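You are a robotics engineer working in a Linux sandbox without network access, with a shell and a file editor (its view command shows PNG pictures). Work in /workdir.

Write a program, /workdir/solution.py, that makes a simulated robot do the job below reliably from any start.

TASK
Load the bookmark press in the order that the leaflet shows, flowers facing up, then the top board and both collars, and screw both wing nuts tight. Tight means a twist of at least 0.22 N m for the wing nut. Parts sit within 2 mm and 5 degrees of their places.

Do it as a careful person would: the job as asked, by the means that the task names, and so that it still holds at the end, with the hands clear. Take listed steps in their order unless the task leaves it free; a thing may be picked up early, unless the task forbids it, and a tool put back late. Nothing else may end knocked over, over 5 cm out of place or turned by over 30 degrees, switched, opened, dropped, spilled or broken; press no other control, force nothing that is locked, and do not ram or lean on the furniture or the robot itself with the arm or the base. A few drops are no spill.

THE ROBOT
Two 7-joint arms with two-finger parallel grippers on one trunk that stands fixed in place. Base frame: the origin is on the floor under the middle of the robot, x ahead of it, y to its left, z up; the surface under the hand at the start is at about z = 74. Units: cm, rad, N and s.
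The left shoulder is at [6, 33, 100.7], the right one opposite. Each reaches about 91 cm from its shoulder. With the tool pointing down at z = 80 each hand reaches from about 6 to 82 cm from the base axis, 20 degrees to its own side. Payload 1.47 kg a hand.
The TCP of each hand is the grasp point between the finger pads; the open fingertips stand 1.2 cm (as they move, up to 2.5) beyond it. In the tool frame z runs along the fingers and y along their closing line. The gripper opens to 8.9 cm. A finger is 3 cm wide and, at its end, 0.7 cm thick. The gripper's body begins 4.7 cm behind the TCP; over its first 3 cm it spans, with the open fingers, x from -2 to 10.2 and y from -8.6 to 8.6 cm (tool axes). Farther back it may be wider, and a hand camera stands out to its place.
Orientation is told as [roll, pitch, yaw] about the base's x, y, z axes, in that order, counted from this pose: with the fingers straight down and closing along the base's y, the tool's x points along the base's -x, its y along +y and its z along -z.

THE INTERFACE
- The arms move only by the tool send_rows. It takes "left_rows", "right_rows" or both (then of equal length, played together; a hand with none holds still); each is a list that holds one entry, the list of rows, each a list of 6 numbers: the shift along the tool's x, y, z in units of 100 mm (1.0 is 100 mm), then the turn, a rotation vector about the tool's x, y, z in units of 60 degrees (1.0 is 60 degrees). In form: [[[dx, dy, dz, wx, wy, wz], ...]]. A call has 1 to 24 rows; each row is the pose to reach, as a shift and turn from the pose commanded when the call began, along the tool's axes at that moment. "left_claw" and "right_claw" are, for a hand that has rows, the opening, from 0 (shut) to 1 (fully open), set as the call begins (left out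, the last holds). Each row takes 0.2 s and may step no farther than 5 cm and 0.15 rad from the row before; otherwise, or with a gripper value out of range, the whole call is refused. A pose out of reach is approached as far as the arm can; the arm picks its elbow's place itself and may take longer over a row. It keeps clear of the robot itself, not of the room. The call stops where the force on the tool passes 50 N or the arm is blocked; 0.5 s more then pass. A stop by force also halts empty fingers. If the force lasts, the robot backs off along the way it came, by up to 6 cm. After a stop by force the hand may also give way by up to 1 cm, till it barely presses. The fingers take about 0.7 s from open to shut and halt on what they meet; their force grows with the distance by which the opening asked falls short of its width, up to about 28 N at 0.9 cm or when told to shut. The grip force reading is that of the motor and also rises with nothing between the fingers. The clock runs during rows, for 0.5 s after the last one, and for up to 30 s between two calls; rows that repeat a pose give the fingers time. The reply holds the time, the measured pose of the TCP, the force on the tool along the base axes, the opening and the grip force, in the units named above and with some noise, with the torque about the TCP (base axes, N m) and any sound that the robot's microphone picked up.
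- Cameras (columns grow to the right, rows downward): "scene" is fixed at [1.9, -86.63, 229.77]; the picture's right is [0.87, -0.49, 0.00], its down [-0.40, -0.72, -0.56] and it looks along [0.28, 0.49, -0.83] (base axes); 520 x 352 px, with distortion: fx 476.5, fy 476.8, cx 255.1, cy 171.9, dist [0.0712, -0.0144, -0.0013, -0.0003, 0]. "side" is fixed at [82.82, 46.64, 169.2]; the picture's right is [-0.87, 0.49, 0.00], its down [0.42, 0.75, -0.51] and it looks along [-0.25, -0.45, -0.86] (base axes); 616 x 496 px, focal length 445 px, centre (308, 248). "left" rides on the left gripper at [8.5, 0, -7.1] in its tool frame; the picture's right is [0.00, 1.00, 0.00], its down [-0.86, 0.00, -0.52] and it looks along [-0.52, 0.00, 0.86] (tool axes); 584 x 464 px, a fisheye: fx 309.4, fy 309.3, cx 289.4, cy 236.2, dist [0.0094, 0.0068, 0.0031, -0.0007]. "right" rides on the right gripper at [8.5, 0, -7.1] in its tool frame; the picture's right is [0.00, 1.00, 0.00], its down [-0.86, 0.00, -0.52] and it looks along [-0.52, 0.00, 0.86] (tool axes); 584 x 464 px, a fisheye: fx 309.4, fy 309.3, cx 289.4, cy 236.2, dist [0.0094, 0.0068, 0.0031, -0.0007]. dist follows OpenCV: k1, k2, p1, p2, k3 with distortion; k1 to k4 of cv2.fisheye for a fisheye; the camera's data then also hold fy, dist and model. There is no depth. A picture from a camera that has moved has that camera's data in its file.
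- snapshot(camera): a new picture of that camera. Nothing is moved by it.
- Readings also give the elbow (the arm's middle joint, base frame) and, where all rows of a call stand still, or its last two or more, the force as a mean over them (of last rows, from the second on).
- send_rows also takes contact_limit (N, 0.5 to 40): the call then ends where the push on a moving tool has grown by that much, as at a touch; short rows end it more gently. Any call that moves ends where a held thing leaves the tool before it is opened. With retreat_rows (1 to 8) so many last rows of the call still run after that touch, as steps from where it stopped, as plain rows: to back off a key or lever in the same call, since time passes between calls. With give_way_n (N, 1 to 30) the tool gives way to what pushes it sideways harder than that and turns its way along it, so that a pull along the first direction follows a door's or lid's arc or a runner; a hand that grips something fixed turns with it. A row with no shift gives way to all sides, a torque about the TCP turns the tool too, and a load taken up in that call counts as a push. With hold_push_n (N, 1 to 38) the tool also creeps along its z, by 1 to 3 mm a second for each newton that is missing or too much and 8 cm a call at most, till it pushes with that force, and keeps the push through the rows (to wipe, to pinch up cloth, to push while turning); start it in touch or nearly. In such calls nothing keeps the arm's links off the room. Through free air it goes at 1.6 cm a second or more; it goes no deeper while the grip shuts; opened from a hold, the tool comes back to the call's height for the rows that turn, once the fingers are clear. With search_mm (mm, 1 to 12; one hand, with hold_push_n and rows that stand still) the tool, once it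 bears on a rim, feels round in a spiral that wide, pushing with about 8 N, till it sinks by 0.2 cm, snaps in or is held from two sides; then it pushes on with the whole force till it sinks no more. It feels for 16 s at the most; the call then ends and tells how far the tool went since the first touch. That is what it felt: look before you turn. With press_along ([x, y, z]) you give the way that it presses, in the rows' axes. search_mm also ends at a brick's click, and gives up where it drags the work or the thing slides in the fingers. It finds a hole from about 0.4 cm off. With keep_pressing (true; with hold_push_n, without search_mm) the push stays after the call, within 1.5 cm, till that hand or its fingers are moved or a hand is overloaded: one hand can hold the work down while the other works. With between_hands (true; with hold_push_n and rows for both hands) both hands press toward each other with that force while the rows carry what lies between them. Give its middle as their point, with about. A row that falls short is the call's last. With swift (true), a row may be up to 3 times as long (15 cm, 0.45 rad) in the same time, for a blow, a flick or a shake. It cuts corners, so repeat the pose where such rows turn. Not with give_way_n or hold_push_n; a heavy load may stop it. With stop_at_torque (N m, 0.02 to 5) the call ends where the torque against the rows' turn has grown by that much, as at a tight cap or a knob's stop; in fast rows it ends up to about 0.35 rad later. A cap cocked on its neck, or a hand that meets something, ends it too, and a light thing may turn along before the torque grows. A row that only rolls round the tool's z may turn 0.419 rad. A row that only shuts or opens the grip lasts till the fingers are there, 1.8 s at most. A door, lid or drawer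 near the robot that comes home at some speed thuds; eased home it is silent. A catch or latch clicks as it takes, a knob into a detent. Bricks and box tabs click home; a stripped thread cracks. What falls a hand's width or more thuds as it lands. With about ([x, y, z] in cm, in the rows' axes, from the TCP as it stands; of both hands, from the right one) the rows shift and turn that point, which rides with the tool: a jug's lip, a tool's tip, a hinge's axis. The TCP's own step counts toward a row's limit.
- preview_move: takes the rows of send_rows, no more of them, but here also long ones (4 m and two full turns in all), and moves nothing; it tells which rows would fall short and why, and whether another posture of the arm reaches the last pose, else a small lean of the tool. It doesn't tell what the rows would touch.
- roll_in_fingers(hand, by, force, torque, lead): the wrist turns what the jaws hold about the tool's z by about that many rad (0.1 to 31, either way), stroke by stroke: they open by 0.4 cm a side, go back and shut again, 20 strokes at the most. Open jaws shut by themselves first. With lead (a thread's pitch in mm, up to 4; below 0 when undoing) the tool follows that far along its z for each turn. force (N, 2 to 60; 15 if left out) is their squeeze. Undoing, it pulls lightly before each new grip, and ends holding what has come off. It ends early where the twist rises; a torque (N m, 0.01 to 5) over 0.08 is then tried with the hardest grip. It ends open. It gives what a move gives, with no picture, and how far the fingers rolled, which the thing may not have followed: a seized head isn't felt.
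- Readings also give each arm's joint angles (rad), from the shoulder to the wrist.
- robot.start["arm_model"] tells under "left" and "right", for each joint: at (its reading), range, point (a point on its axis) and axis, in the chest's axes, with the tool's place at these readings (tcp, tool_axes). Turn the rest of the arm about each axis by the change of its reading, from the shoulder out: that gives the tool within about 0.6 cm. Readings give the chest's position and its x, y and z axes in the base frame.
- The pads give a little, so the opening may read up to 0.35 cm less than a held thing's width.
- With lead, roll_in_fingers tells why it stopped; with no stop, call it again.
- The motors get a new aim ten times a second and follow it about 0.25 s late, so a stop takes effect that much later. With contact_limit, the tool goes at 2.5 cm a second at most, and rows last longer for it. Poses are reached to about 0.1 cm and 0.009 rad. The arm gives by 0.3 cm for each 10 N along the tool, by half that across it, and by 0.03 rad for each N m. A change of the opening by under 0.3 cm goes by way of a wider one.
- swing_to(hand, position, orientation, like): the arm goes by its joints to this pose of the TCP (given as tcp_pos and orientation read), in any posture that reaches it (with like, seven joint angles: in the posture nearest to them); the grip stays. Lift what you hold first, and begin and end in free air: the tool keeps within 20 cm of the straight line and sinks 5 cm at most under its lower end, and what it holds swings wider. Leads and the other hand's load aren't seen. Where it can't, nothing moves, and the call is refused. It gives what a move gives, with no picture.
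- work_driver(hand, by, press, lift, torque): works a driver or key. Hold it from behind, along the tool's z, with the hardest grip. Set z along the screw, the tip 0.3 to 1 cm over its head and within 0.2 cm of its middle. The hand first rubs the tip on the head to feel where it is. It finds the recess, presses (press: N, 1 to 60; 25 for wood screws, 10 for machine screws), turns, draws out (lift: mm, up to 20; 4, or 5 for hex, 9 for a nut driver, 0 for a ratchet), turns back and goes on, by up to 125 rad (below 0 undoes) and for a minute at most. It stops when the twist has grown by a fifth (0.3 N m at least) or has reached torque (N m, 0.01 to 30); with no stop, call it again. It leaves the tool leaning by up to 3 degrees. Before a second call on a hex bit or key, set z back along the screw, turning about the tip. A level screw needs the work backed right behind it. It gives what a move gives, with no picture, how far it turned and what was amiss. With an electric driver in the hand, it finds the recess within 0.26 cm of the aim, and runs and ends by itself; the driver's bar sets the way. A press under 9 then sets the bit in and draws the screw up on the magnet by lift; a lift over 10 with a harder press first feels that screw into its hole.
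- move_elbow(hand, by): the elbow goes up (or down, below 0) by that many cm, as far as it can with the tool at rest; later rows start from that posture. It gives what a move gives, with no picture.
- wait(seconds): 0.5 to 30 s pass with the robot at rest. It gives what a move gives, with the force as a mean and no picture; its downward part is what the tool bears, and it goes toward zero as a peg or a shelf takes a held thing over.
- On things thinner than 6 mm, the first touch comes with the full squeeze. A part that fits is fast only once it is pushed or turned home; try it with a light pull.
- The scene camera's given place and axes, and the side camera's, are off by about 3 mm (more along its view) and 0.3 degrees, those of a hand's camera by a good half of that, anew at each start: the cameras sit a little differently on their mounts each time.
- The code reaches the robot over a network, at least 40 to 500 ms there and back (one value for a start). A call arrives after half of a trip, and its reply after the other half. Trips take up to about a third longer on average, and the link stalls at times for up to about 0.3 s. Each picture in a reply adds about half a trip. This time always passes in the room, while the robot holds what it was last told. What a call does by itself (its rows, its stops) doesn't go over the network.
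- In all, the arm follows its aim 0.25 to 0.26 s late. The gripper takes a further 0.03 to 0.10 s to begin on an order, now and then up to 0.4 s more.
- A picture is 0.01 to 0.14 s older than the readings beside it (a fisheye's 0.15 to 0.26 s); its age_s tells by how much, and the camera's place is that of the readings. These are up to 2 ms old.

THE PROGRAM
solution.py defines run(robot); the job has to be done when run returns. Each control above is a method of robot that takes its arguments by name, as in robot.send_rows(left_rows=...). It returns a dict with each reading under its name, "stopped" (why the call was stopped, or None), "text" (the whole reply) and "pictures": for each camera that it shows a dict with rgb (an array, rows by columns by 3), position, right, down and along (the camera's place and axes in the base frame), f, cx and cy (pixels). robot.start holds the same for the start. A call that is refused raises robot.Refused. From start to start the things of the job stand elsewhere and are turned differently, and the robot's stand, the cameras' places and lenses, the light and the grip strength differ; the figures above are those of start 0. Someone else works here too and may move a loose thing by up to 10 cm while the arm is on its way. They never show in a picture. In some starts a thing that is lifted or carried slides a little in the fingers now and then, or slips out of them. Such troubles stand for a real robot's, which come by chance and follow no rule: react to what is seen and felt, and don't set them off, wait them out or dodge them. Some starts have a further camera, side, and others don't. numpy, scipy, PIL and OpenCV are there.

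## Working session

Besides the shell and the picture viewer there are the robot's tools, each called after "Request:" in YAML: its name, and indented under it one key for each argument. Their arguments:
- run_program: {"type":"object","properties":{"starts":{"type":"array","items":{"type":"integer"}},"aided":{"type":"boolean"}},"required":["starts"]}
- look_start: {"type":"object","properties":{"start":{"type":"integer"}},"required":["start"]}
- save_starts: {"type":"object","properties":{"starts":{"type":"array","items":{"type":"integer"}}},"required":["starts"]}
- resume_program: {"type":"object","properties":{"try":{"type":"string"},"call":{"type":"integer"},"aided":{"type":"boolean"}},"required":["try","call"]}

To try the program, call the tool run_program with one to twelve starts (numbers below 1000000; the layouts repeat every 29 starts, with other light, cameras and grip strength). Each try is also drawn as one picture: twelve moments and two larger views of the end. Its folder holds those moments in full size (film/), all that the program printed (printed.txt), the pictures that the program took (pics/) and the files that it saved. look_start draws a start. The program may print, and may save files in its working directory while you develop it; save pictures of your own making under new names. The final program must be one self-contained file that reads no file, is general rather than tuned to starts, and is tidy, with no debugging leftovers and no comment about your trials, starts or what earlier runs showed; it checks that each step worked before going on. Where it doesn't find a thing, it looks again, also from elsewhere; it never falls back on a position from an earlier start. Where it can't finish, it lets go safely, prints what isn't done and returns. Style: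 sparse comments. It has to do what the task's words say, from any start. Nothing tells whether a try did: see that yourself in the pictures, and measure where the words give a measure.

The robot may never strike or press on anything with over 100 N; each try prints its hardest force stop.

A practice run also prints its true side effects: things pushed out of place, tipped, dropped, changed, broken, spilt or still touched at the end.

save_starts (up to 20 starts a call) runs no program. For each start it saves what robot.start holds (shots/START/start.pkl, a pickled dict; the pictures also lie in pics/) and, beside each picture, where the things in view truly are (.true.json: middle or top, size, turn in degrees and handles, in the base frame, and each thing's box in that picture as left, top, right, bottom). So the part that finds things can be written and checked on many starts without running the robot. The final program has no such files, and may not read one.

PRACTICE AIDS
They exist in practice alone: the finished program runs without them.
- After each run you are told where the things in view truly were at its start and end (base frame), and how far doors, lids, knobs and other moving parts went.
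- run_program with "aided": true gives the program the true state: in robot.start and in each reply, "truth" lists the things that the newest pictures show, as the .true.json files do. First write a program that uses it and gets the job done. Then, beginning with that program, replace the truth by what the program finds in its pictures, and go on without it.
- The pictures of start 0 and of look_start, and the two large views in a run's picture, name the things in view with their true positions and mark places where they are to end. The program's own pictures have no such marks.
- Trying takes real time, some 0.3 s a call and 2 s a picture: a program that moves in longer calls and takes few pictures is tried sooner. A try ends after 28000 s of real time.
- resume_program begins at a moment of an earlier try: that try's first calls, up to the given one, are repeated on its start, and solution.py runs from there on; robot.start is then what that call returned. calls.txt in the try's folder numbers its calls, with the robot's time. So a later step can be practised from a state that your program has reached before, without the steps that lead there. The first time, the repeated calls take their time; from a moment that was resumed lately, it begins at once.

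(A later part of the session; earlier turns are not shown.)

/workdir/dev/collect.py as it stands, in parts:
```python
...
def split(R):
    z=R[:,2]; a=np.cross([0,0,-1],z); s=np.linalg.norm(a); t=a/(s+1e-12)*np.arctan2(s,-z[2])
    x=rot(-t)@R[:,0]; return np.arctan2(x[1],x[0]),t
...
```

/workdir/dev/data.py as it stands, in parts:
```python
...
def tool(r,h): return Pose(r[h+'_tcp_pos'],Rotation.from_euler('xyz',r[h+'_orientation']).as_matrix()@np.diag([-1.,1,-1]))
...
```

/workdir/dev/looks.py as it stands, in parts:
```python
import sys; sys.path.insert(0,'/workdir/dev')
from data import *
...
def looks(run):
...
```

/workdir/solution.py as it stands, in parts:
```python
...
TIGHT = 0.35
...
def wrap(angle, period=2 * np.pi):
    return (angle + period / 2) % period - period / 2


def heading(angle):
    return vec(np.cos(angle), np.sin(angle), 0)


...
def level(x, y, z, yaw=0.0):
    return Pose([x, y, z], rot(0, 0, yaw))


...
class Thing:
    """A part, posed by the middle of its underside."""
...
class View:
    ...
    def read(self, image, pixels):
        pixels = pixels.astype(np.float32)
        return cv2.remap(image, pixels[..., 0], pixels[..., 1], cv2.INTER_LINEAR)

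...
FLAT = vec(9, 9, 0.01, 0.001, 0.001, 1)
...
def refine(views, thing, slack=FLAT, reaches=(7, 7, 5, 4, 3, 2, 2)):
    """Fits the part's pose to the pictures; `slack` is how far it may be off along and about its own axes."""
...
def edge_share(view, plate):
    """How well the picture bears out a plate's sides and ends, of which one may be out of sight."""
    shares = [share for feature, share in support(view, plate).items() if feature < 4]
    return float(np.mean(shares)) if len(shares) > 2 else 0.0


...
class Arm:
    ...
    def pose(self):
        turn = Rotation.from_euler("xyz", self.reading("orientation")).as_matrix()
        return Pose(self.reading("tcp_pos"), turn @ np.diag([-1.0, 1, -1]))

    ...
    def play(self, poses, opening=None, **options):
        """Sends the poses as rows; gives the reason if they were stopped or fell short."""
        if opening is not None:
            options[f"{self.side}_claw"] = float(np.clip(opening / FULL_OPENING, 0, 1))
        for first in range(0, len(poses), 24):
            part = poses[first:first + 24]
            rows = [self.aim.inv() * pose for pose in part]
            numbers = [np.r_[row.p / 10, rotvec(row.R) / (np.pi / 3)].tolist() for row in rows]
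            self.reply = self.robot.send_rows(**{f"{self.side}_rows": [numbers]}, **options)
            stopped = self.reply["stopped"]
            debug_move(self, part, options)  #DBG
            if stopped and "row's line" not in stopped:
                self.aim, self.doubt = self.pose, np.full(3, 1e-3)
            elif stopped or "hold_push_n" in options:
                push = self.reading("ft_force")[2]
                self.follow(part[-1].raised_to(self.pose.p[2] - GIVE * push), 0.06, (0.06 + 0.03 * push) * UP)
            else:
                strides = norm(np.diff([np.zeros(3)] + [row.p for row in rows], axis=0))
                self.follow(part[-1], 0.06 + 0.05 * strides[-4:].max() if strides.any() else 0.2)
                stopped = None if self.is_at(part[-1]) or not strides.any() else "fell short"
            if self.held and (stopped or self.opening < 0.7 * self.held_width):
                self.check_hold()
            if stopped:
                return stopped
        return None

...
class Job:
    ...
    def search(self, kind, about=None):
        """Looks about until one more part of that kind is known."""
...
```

View /workdir/view/t75.png

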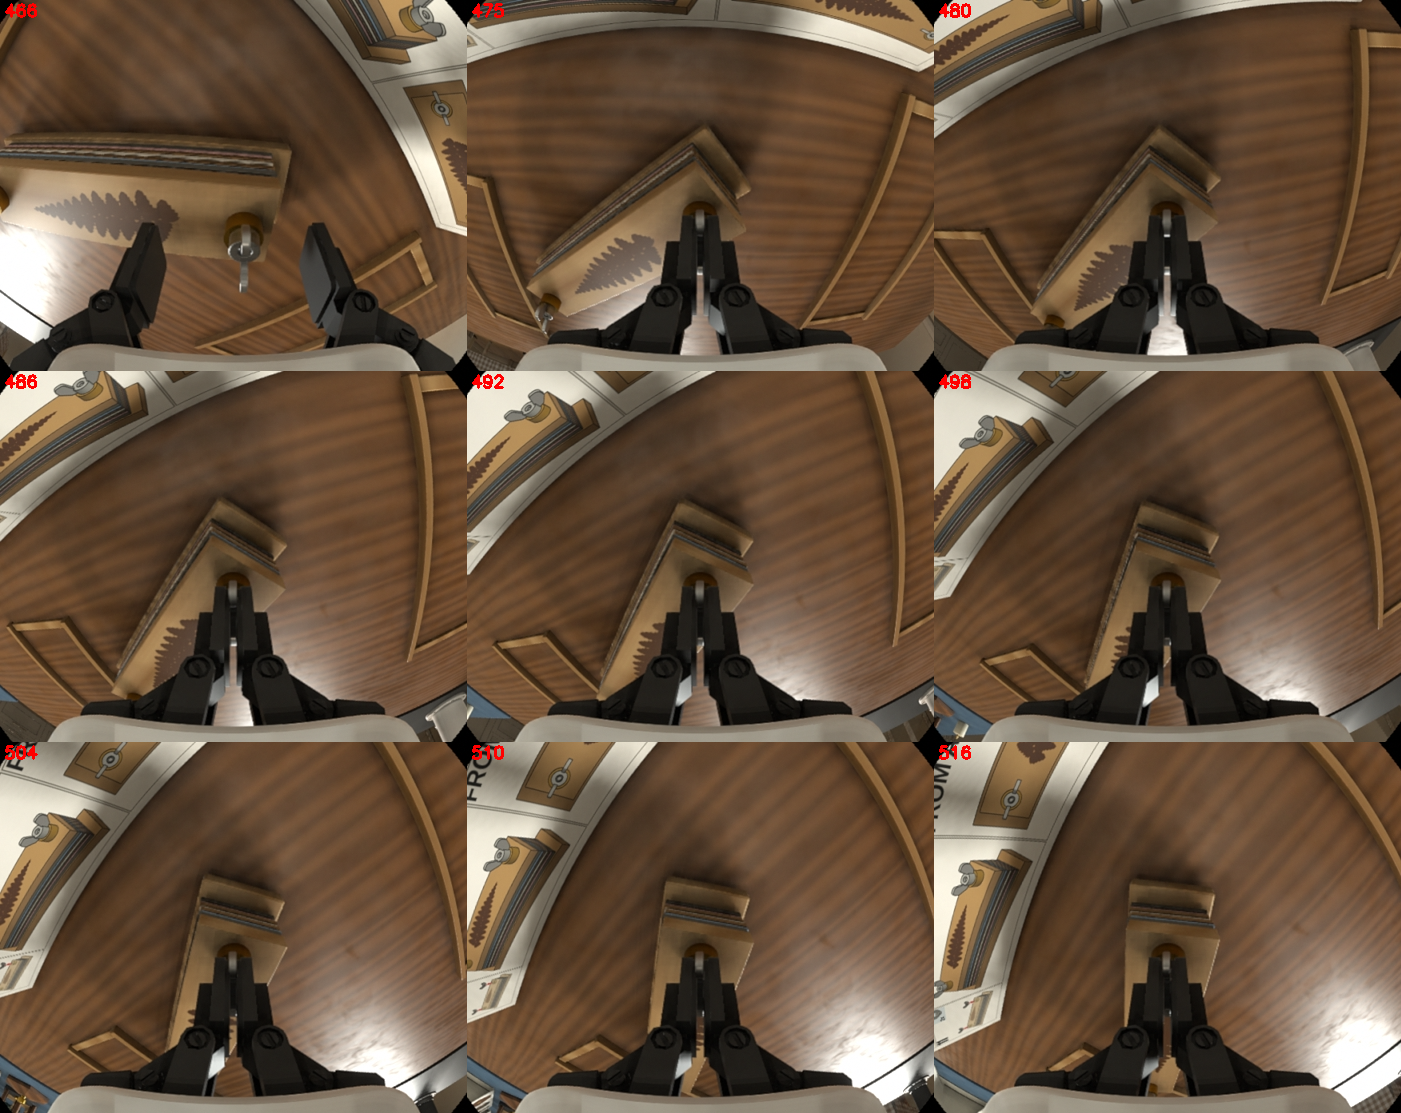

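```bash
cd /workdir; cat dev/looks.py; cat > /tmp/yaw.py <<'EOF'
import sys,re
sys.path.insert(0,'/workdir/dev')
from looks import *
import solution as S
from solution import *
for run in sys.argv[1:]:
    L=looks(run); log=open(f'/workdir/runs/{run}/log.txt').read().split('\n')
    yaw=None; T=None; tot=None; mv=None
    for l in log:
        if ' mv ' in l and 'hold_push' in l: mv=re.search(r'Tz (\S+)',l).group(1)
        if 'LIMIT' in l: print(l); T=None
        m=re.match(r'\[(\d+)\] TIGHT \d+ total (\S+) T \[([^\]]*)\] \[([^\]]*)\].*op (\S+)',l)
        if m: tot=float(m.group(2)); T=float(m.group(3).split()[2]); op=m.group(5); F=m.group(4)
        m=re.match(r'\[(\d+)\]\s+lidyaw (\S+) \[([^\]]*)\]',l)
        if m:
            if T is None: yaw=np.radians(float(m.group(2))); p=np.array(m.group(3).split(),float); continue
            v=L(int(m.group(1))); tool=v.tool.p
            sgn=np.sign((p-tool)@heading(yaw)); best=(-1,)
            for d in np.radians([0,-3,-6,-10,3]):
                c=tool+sgn*8.8*heading(yaw+d); t=refine([v],Thing('board',level(c[0],c[1],78.3,yaw+d)),FLAT,(7,5,4,3,2,2))
                best=max(best,(edge_share(v,t),t),key=lambda b:b[0])
            yaw=yaw+wrap(best[1].pose.yaw-yaw,np.pi); p=best[1].pose.p
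            print(m.group(1),'tot %.2f T %.2f mvT %s op %s yaw %.1f q %.2f'%(tot,T,mv,op,np.degrees(yaw),best[0]),F)
EOF
python /tmp/yaw.py 015_start75 015_start69 2>&1 | head -120
```

```text
import sys; sys.path.insert(0,'/workdir/dev')
from data import *
import json,os
def looks(run):
    run=glob.glob(f'/workdir/runs/{run}*')[0]
    L=pickle.load(open(run+'/looks.pkl','rb')); P=sorted(glob.glob(run+'/pics/*.png')); P=P[len(P)-len(L):]
    final={l[1]:l[5] for l in L}
    def get(c,fix=None):
        i=int(np.argmin([abs(l[0]-c) for l in L])); l=L[i]; j=json.load(open(P[i][:-4]+'.json'))
        j['rgb']=cv2.imread(P[i])[...,::-1]
        v=View(j,final[l[1]].copy() if fix is None else fix,Pose(l[2],l[3]),l[4]); v.call=l[0]; v.opening=l[4]; return v
    get.calls=[l[0] for l in L]; get.dir=run
    return get
def crop(v,ths,centre,half=45,k=5,load=0):
    im=draw(v,ths,k,load); c=((v.pixel(centre)+.5)*k).astype(int); h=half*k
    im=cv2.copyMakeBorder(im,h,h,h,h,cv2.BORDER_CONSTANT); c=np.clip(c,0,[im.shape[1]-2*h,im.shape[0]-2*h]); im=im[c[1]:c[1]+2*h,c[0]:c[0]+2*h].copy()
    cv2.putText(im,str(getattr(v,'call','')),(4,16),0,.55,(0,0,255),2); return im
def sheet(ims,n=4,name='a'):
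    ims=list(ims)
    while len(ims)%n: ims.append(0*ims[0])
    cv2.imwrite(f'/workdir/view/{name}.png',np.vstack([np.hstack(ims[i:i+n]) for i in range(0,len(ims),n)]))
[220] LIMIT 0.350
318 tot 3.75 T 0.09 mvT 0.18 op 0.340 yaw 137.4 q 0.82 -6.9  2.5 25.2
323 tot 3.98 T 0.22 mvT 0.28 op 0.440 yaw 137.0 q 0.93 -10.8   3.5  23.8
326 tot 4.04 T 0.23 mvT 0.33 op 0.440 yaw 136.7 q 0.91 -9.6  3.4 25.6
329 tot 4.11 T 0.19 mvT 0.28 op 0.440 yaw 125.4 q 0.24 -10.7   2.7  26.6
332 tot 4.16 T 0.21 mvT 0.32 op 0.440 yaw 122.7 q 0.21 -7.2  3.  23.8
335 tot 4.22 T 0.23 mvT 0.34 op 0.440 yaw 125.3 q 0.11 -8.5  3.1 25.4
338 tot 4.29 T 0.23 mvT 0.42 op 0.440 yaw 122.8 q 0.11 -8.8  2.3 25.8
341 tot 4.34 T 0.27 mvT 0.42 op 0.440 yaw 125.7 q 0.21 -8.9  4.  26.2
344 tot 4.41 T 0.35 mvT 0.54 op 0.440 yaw 128.5 q 0.21 -8.7  3.2 25.7
347 tot 4.46 T 0.32 mvT 0.49 op 0.440 yaw 128.6 q 0.20 -7.9  2.1 24.2
350 tot 4.52 T 0.39 mvT 0.56 op 0.440 yaw 128.6 q 0.18 -8.   1.9 24.5
[370] LIMIT 0.500
466 tot 3.49 T 0.03 mvT 0.04 op 0.360 yaw 130.1 q 0.47 -3.   1.  25.7
475 tot 4.23 T 0.11 mvT 0.20 op 0.370 yaw 128.4 q 0.87 -7.4  4.5 25.1
480 tot 4.54 T 0.14 mvT 0.32 op 0.380 yaw 124.5 q 0.00 -7.2  5.2 24.5
483 tot 4.60 T 0.12 mvT 0.29 op 0.380 yaw 123.4 q 0.00 -6.6  4.  24.3
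486 tot 4.66 T 0.27 mvT 0.32 op 0.380 yaw 123.1 q 0.00 -3.6  3.  24.6
489 tot 4.71 T 0.22 mvT 0.39 op 0.380 yaw 123.1 q 0.00 -3.8  4.3 26. 
492 tot 4.78 T 0.30 mvT 0.43 op 0.380 yaw 123.0 q 0.00 -3.1  2.8 24.2
495 tot 4.83 T 0.30 mvT 0.45 op 0.380 yaw 123.0 q 0.00 -2.9  3.3 24.9
498 tot 4.89 T 0.33 mvT 0.48 op 0.380 yaw 122.6 q 0.00 -2.9  2.7 26.6
501 tot 4.96 T 0.31 mvT 0.49 op 0.380 yaw 121.5 q 0.00 -4.8  3.2 24.9
504 tot 5.01 T 0.30 mvT 0.52 op 0.380 yaw 120.7 q 0.00 -2.7  3.1 24.1
507 tot 5.07 T 0.39 mvT 0.64 op 0.380 yaw 119.7 q 0.00 -1.4  1.9 23.8
510 tot 5.13 T 0.40 mvT 0.53 op 0.400 yaw 118.7 q 0.65 -1.3  2.3 26.1
513 tot 5.19 T 0.40 mvT 0.52 op 0.380 yaw 117.7 q 0.93  2.4  0.5 23.5
516 tot 5.25 T 0.54 mvT 0.66 op 0.430 yaw 117.4 q 0.86  1.9  1.  24.3
[242] LIMIT 0.350
315 tot 0.50 T 0.08 mvT 0.17 op 0.360 yaw 174.4 q 0.73 -9.5 -3.8 25. 
320 tot 0.74 T 0.21 mvT 0.30 op 0.380 yaw 174.0 q 0.96 -10.9  -4.7  25. 
323 tot 0.80 T 0.24 mvT 0.31 op 0.360 yaw 174.1 q 0.90 -8.8 -5.  24. 
326 tot 0.86 T 0.24 mvT 0.37 op 0.380 yaw 173.8 q 0.88 -9.7 -4.  23.8
329 tot 0.92 T 0.27 mvT 0.45 op 0.380 yaw 173.8 q 0.95 -8.5 -4.3 24.5
332 tot 0.98 T 0.27 mvT 0.47 op 0.380 yaw 173.7 q 0.93 -7.5 -3.6 23.3
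335 tot 1.04 T 0.33 mvT 0.51 op 0.380 yaw 173.8 q 0.90 -8.  -3.1 24.4
338 tot 1.10 T 0.37 mvT 0.49 op 0.380 yaw 173.6 q 0.86 -6.9 -3.3 23.2
[374] LIMIT 0.700
454 tot 0.99 T 0.12 mvT 0.17 op 0.330 yaw 165.8 q 0.79 -7.5 -3.2 23.8
457 tot 1.05 T 0.12 mvT 0.17 op 0.330 yaw 165.7 q 0.79 -6.3 -2.6 24.4
460 tot 1.11 T 0.10 mvT 0.20 op 0.330 yaw 165.6 q 0.63 -7.7 -3.3 24.8
463 tot 1.18 T 0.14 mvT 0.21 op 0.340 yaw 159.5 q 0.27 -7.7 -2.5 25.4
466 tot 1.24 T 0.13 mvT 0.29 op 0.340 yaw 159.6 q 0.24 -7.1 -3.4 25. 
469 tot 1.29 T 0.15 mvT 0.29 op 0.360 yaw 157.2 q 0.22 -6.4 -1.5 23.5
472 tot 1.35 T 0.19 mvT 0.27 op 0.360 yaw 151.9 q 0.17 -6.6 -2.4 24.2
475 tot 1.41 T 0.21 mvT 0.30 op 0.350 yaw 141.7 q 0.14 -5.5 -1.5 25.3
478 tot 1.47 T 0.24 mvT 0.34 op 0.410 yaw 138.2 q 0.17 -5.2 -1.6 24.7
481 tot 1.53 T 0.13 mvT 0.34 op 0.410 yaw 134.5 q 0.16 -6.9 -2.2 24.6
484 tot 1.59 T 0.25 mvT 0.43 op 0.410 yaw 134.4 q 0.16 -4.9 -1.  25.2
487 tot 1.65 T 0.25 mvT 0.38 op 0.410 yaw 132.1 q 0.14 -4.7 -1.8 25.8
490 tot 1.71 T 0.24 mvT 0.41 op 0.410 yaw 129.5 q 0.15 -5.2 -0.8 26. 
493 tot 1.77 T 0.27 mvT 0.51 op 0.410 yaw 127.9 q 0.11 -4.  -0.6 25.5
496 tot 1.83 T 0.31 mvT 0.49 op 0.410 yaw 117.8 q 0.10 -4.1 -2.  26.3
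499 tot 1.89 T 0.29 mvT 0.45 op 0.410 yaw 117.8 q 0.12 -4.4 -0.9 25.1
502 tot 1.95 T 0.39 mvT 0.61 op 0.410 yaw 114.3 q 0.14 -2.3 -1.6 24.6
505 tot 2.01 T 0.39 mvT 0.55 op 0.410 yaw 112.3 q 0.13 -2.1  0.1 25.1
508 tot 2.07 T 0.42 mvT 0.54 op 0.410 yaw 110.1 q 0.13 -4.2 -1.3 25.9
511 tot 2.13 T 0.43 mvT 0.47 op 0.410 yaw 104.1 q 0.11 -2.7 -0.3 25.2
514 tot 2.19 T 0.40 mvT 0.59 op 0.410 yaw 97.7 q 0.11  0.6 -0.7 24.4
517 tot 2.25 T 0.40 mvT 0.61 op 0.420 yaw 94.6 q 0.11  1.1 -0.7 23.3
520 tot 2.31 T 0.53 mvT 0.74 op 0.370 yaw 87.9 q 0.09 -0.1  1.1 25.2
523 tot 2.36 T 0.60 mvT 0.67 op 0.400 yaw 88.0 q 0.10 -0.5  0.2 26. 
526 tot 2.43 T 0.45 mvT 0.71 op 0.450 yaw 82.2 q 0.10  2.9 -0.1 24.1
529 tot 2.49 T 0.43 mvT 0.61 op 0.450 yaw 84.8 q 0.08  4.4 -0.2 22.3
532 tot 2.54 T 0.60 mvT 0.77 op 0.450 yaw 75.4 q 0.09  0.2 -0.9 27.4
535 tot 2.60 T 0.51 mvT 0.66 op 0.450 yaw 70.8 q 0.08  3.4  0.  25. 
538 tot 2.67 T 0.54 mvT 0.65 op 0.450 yaw 68.6 q 0.07  4.9 -1.  24.3
541 tot 2.72 T 0.55 mvT 0.86 op 0.450 yaw 72.2 q 0.06  3.1 -1.  26.6
544 tot 2.79 T 0.62 mvT 0.67 op 0.450 yaw 68.7 q 0.10  3.7  0.1 23.9
547 tot 2.84 T 0.69 mvT 0.82 op 0.500 yaw 66.0 q 0.08  5.1 -1.8 23. 
550 tot 2.90 T 0.67 mvT 0.81 op 0.490 yaw 66.1 q 0.10  3.2  0.2 24.5
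553 tot 2.96 T 0.61 mvT 0.72 op 0.480 yaw 60.2 q 0.07  2.8 -0.9 25.5
556 tot 3.02 T 0.70 mvT 0.89 op 0.530 yaw 54.3 q 0.07  4.1 -2.4 26.8
559 tot 3.08 T 0.66 mvT 0.78 op 0.530 yaw 43.6 q 0.08  5.6 -1.8 23.8
562 tot 3.14 T 0.68 mvT 0.84 op 0.570 yaw 44.0 q 0.04  7.4 -0.4 23.6
565 tot 3.20 T 0.73 mvT 0.98 op 0.590 yaw 37.3 q 0.07  5.1 -2.1 25.4
```

```bash
cd /workdir; for s in 51 65 71; do echo == $s; grep -E " thing board|thing base|leaflet" runs/015_start$s/log.txt | cut -c1-120; n=$(grep -n "fetch board" runs/015_start$s/log.txt | head -1 | cut -d: -f1); tail -n +$n runs/015_start$s/log.txt | cut -c1-175 | head -34; done
```

```text
== 51
[31]  thing board [90.256 45.357 74.035] yaw 84 tilt 1.9 2.000
[31]  thing base [67.842  8.483 73.995] yaw 86 tilt 0.0 0.980
[31] leaflet [89.5 11.  74. ] fix [array([ 0.013,  0.058, -0.137, -0.   ,  0.001, -0.001]), array([-0.015,  0.008, -0.37
[204] fetch board [90.256 45.357 74.035] left False cost 8.580 skew -0.550 [-3.008  0.643  2.945]
[205]  mv l 24 [88.46 40.83 82.16] err [ 0.12 -0.23  0.07] op 8.88 F [-1.   0.9 -0.4] Tz -0.03 sag 0.14 J7 1.46 {left_claw:1.000} 
[206]  mv l 7 [89.26 42.29 82.01] err [ 0.07 -0.13  0.08] op 8.88 F [-0.6 -0.3 -0.1] Tz 0.03 sag 0.14 J7 1.57 {left_claw:1.000} 
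[208]  mv l 8 [84.32 42.88 85.98] err [ 0.09 -0.09  0.04] op 8.88 F [-0.1  0.1 -0.5] Tz -0.01 sag 0.32 J7 1.70 {left_claw:1.000} 
[210]  mv l 8 [89.25 42.34 81.98] err [ 0.05 -0.07  0.04] op 8.88 F [ 0.1 -0.4  0.1] Tz 0.00 sag 0.12 J7 1.56 {left_claw:1.000} 
[210] seen board [90.299 45.333 74.148] [ 0.043 -0.024  0.112] dyaw -0.004 tilt 0.044 {0:1.000 2:1.000 3:1.000 5:1.000}
[211]  mv l 8 [89.29 42.36 79.52] err [ 0.1  -0.07  0.06] op 8.88 F [-0.5 -0.3 -0.7] Tz -0.04 sag 0.11 J7 1.60 {left_claw:1.000} 
[212]  mv l 8 [89.25 42.36 76.99] err [ 0.06 -0.07 -0.07] op 8.88 F [-0.3  0.   0.5] Tz -0.01 sag 0.08 J7 1.62 {contact_limit:4.000} 
[213]  mv l 4 [89.37 42.38 77.73] err [ 0.18 -0.05  0.67] op 0.00 F [-1.1  0.7  6.2] Tz 0.01 sag 0.14 J7 1.63 {left_claw:0.000} 
[214]  mv l 4 [89.39 42.38 77.7 ] err [ 0.2  -0.05  0.64] op 8.87 F [ 0.8 -0.1  0.2] Tz 0.00 sag 0.04 J7 1.63 {left_claw:1.000} 
[215]  mv l 8 [89.28 42.46 82.14] err [0.09 0.03 0.08] op 8.87 F [-0.1 -1.5  0. ] Tz 0.02 sag 0.15 J7 1.55  
[215] fetch board [90.299 45.333 74.148] left False cost 8.120 skew -0.550 [-0.708  0.643  2.945]
[216]  mv l 7 [89.56 44.69 82.02] err [ 0.11 -0.03 -0.04] op 8.85 F [ 0.3 -0.2  0.2] Tz -0.02 sag 0.15 J7 1.52 {left_claw:1.000} 
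[218]  mv l 8 [84.58 44.91 86.12] err [ 0.11 -0.1   0.06] op 8.88 F [ 0.4  0.8 -0.1] Tz -0.02 sag 0.33 J7 1.65 {left_claw:1.000} 
[220]  mv l 8 [89.56 44.67 82.18] err [ 0.1  -0.05  0.12] op 8.88 F [0.1 0.6 0.5] Tz 0.00 sag 0.11 J7 1.51 {left_claw:1.000} 
[220] seen board [90.379 45.362 73.999] [ 0.08   0.029 -0.148] dyaw 0.061 tilt 0.000 {0:0.167 2:0.000 3:0.000 5:0.000}
[220] LOST board [90.299 45.333 74.148]
[221]  mv l 17 [78.02 43.51 96.12] err [0.19 0.   0.12] op 8.88 F [ 0.   0.4 -0.5] Tz -0.02 sag 0.20 J7 0.14 {left_claw:1.000} 
[223]  mv l 8 [ 79.82  38.79 100.1 ] err [ 0.29 -0.01  0.1 ] op 8.88 F [ 0.6 -0.5  0.7] Tz -0.03 sag 0.22 J7 0.21 {left_claw:1.000} 
[225]  mv l 9 [ 78.3   48.44 100.03] err [ 0.19 -0.07  0.03] op 8.84 F [-0.4 -0.8  0. ] Tz 0.01 sag 0.24 J7 0.05 {left_claw:1.000} 
[226] searched board [(array([93.645, 44.458, 74.164]), np.float64(0.04863557472536906), np.float64(1.0))]
[227]  mv l 4 [ 78.3   48.44 100.03] err [ 0.18 -0.06  0.03] op 8.84 F [-0.3 -0.5  0.4] Tz 0.04 sag 0.24 J7 0.05 {left_claw:0.998} 
[228]  mv l 7 [ 78.36  48.53 104.07] err [0.24 0.03 0.07] op 8.84 F [ 0.5 -0.5  0.7] Tz 0.01 sag 0.27 J7 0.04  
[229]  mv l 18 [ 27.2   45.93 102.49] err [ 0.2  -0.07  0.49] op 8.84 F [ 0.2 -0.2 -0.3] Tz -0.02 sag 0.14 J7 -0.10 {left_claw:1.000} 
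== 65
[31]  thing base [57.78   8.826 73.998] yaw 155 tilt 0.0 5.968
[31] leaflet [89.5 11.  74. ] fix [array([ 0.033,  0.133,  0.189,  0.001,  0.001, -0.001]), array([ 0.042,  0.035, -0.15
== 71
[31]  thing board [86.677 31.695 74.351] yaw 83 tilt 1.8 3.000
[31]  thing base [59.558 -2.421 73.994] yaw 25 tilt 0.0 5.991
[31] leaflet [90.5 -6.  74. ] fix [array([ 0.028,  0.085, -0.27 , -0.002,  0.001,  0.   ]), array([ 0.048,  0.163,  0.12
[148] fetch board [86.677 31.695 74.351] left False cost 6.700 skew -0.550 [-0.806  0.494  2.72 ]
[149]  mv l 16 [86.08 31.15 82.17] err [-0.08  0.16  0.08] op 8.87 F [-0.5  0.4  0. ] Tz 0.00 sag 0.74 J7 1.38 {left_claw:1.000} 
[151] elbow 0.317 [-0.027 -0.35   0.089] time_s: 317.3left_tcp_pos: [86.13, 30.65, 82.19]left_orientation: [-0.022, 0.921, -2.272]left_ft_force: [-0.7, -0.9, -0.1]left_wrist_t
[152]  mv l 8 [81.25 31.7  86.14] err [0.05 0.07 0.04] op 8.87 F [-0.5 -0.9 -0.1] Tz 0.01 sag 0.40 J7 1.61 {left_claw:1.000} 
[154]  mv l 8 [86.15 31.01 82.04] err [-0.01  0.01 -0.06] op 8.87 F [0.6 0.2 0.2] Tz -0.01 sag 0.35 J7 1.52 {left_claw:1.000} 
[154] seen board [86.728 31.717 74.402] [0.051 0.022 0.051] dyaw -0.001 tilt 0.023 {0:1.000 2:1.000 3:1.000 5:1.000}
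[154] LOST board [86.677 31.695 74.351]
[155]  mv l 19 [78.25 31.81 95.95] err [-0.03 -0.02 -0.05] op 8.87 F [ 0.6 -0.3  0.1] Tz -0.01 sag 0.11 J7 0.05 {left_claw:1.000} 
[157]  mv l 8 [ 78.84  28.58 100.02] err [-0.05  0.03  0.02] op 8.87 F [-0.6 -0.3 -0.4] Tz -0.02 sag 0.08 J7 0.10 {left_claw:1.000} 
[159]  mv l 8 [ 79.06  35.19 100.01] err [0.07 0.1  0.01] op 8.87 F [0.8 0.  0.2] Tz -0.01 sag 0.11 J7 -0.01 {left_claw:1.000} 
[160] searched board [(array([86.774, 31.76 , 74.379]), np.float64(0.01792862283517214), np.float64(0.9982638888888888))]
[160] fetch board [86.774 31.76  74.379] left False cost 6.520 skew -0.550 [-0.038  0.233  2.716]
[161]  mv l 16 [86.59 31.9  82.12] err [0.04 0.1  0.02] op 8.87 F [0.  0.7 0.2] Tz 0.00 sag 0.17 J7 1.22 {left_claw:1.000} 
[163]  mv l 8 [81.65 32.47 86.05] err [ 0.06  0.02 -0.05] op 8.87 F [-0.6 -0.4  0. ] Tz -0.01 sag 0.25 J7 1.28 {left_claw:1.000} 
[165]  mv l 8 [86.69 31.81 81.96] err [ 0.14 -0.   -0.14] op 8.87 F [-0.7 -0.4 -0.2] Tz 0.01 sag 0.19 J7 1.22 {left_claw:1.000} 
[165] seen board [86.714 31.727 74.443] [-0.06  -0.033  0.063] dyaw 0.000 tilt 0.030 {0:1.000 2:1.000 3:1.000 5:1.000}
[165] LOST board [86.774 31.76  74.379]
[166]  mv l 16 [78.4 31.8 96. ] err [ 0.02 -0.09  0.  ] op 8.87 F [ 0.9 -0.7 -0.2] Tz -0.02 sag 0.08 J7 0.05 {left_claw:1.000} 
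[168]  mv l 8 [ 79.02  28.64 100.02] err [0.03 0.03 0.02] op 8.87 F [ 0.  -0.6  0. ] Tz -0.03 sag 0.10 J7 0.09 {left_claw:1.000} 
[170]  mv l 8 [ 79.1   35.15 100.1 ] err [0.01 0.   0.1 ] op 8.87 F [-0.2  0.9 -0.2] Tz 0.00 sag 0.09 J7 -0.01 {left_claw:1.000} 
[171] searched board [(array([86.745, 31.751, 74.368]), np.float64(0.02572477624630784), np.float64(0.9965277777777778))]
[171] fetch board [86.745 31.751 74.368] left False cost 6.520 skew -0.550 [-0.038  0.233  2.716]
[172]  mv l 16 [86.48 31.77 82.21] err [-0.07 -0.03  0.12] op 8.87 F [-0.5  0.5  0.2] Tz 0.00 sag 0.22 J7 1.21 {left_claw:1.000} 
[174]  mv l 8 [81.67 32.4  86.02] err [ 0.08 -0.03 -0.08] op 8.87 F [-0.4  0.   0.2] Tz 0.02 sag 0.22 J7 1.28 {left_claw:1.000} 
[176]  mv l 8 [86.5 31.9 82.1] err [-0.05  0.11  0.  ] op 8.87 F [-0.1  0.6 -0.4] Tz 0.01 sag 0.14 J7 1.22 {left_claw:1.000} 
[176] seen board [86.719 31.735 74.46 ] [-0.026 -0.015  0.092] dyaw -0.001 tilt 0.026 {0:1.000 2:1.000 3:1.000 5:1.000}
[176] LOST board [86.745 31.751 74.368]
[177]  mv l 16 [78.28 31.97 96.02] err [-0.07  0.09  0.02] op 8.87 F [0.2 1.1 0.4] Tz 0.01 sag 0.11 J7 0.05 {left_claw:1.000} 
[179]  mv l 8 [ 78.99  28.66 100.04] err [0.03 0.06 0.04] op 8.87 F [-0.4  0.1 -0.5] Tz -0.02 sag 0.12 J7 0.10 {left_claw:1.000} 
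[181]  mv l 8 [ 79.07  35.17 100.07] err [0.01 0.03 0.07] op 8.87 F [0.2 0.4 0.1] Tz 0.00 sag 0.12 J7 -0.01 {left_claw:1.000} 
[182] searched board [(array([86.757, 31.749, 74.376]), np.float64(0.02182395840631438), np.float64(0.9965277777777777))]
[182] fetch board [86.757 31.749 74.376] left False cost 6.520 skew -0.550 [-0.038  0.233  2.716]
[183]  mv l 16 [86.45 31.8  82.16] err [-0.1   0.01  0.07] op 8.87 F [ 0.  -0.2 -0.5] Tz 0.03 sag 0.17 J7 1.23 {left_claw:1.000} 
[185]  mv l 8 [81.59 32.48 86.23] err [0.01 0.05 0.13] op 8.87 F [-0.3 -0.1  0.2] Tz 0.02 sag 0.21 J7 1.28 {left_claw:1.000} tail: invalid number of lines: ‘+’
```

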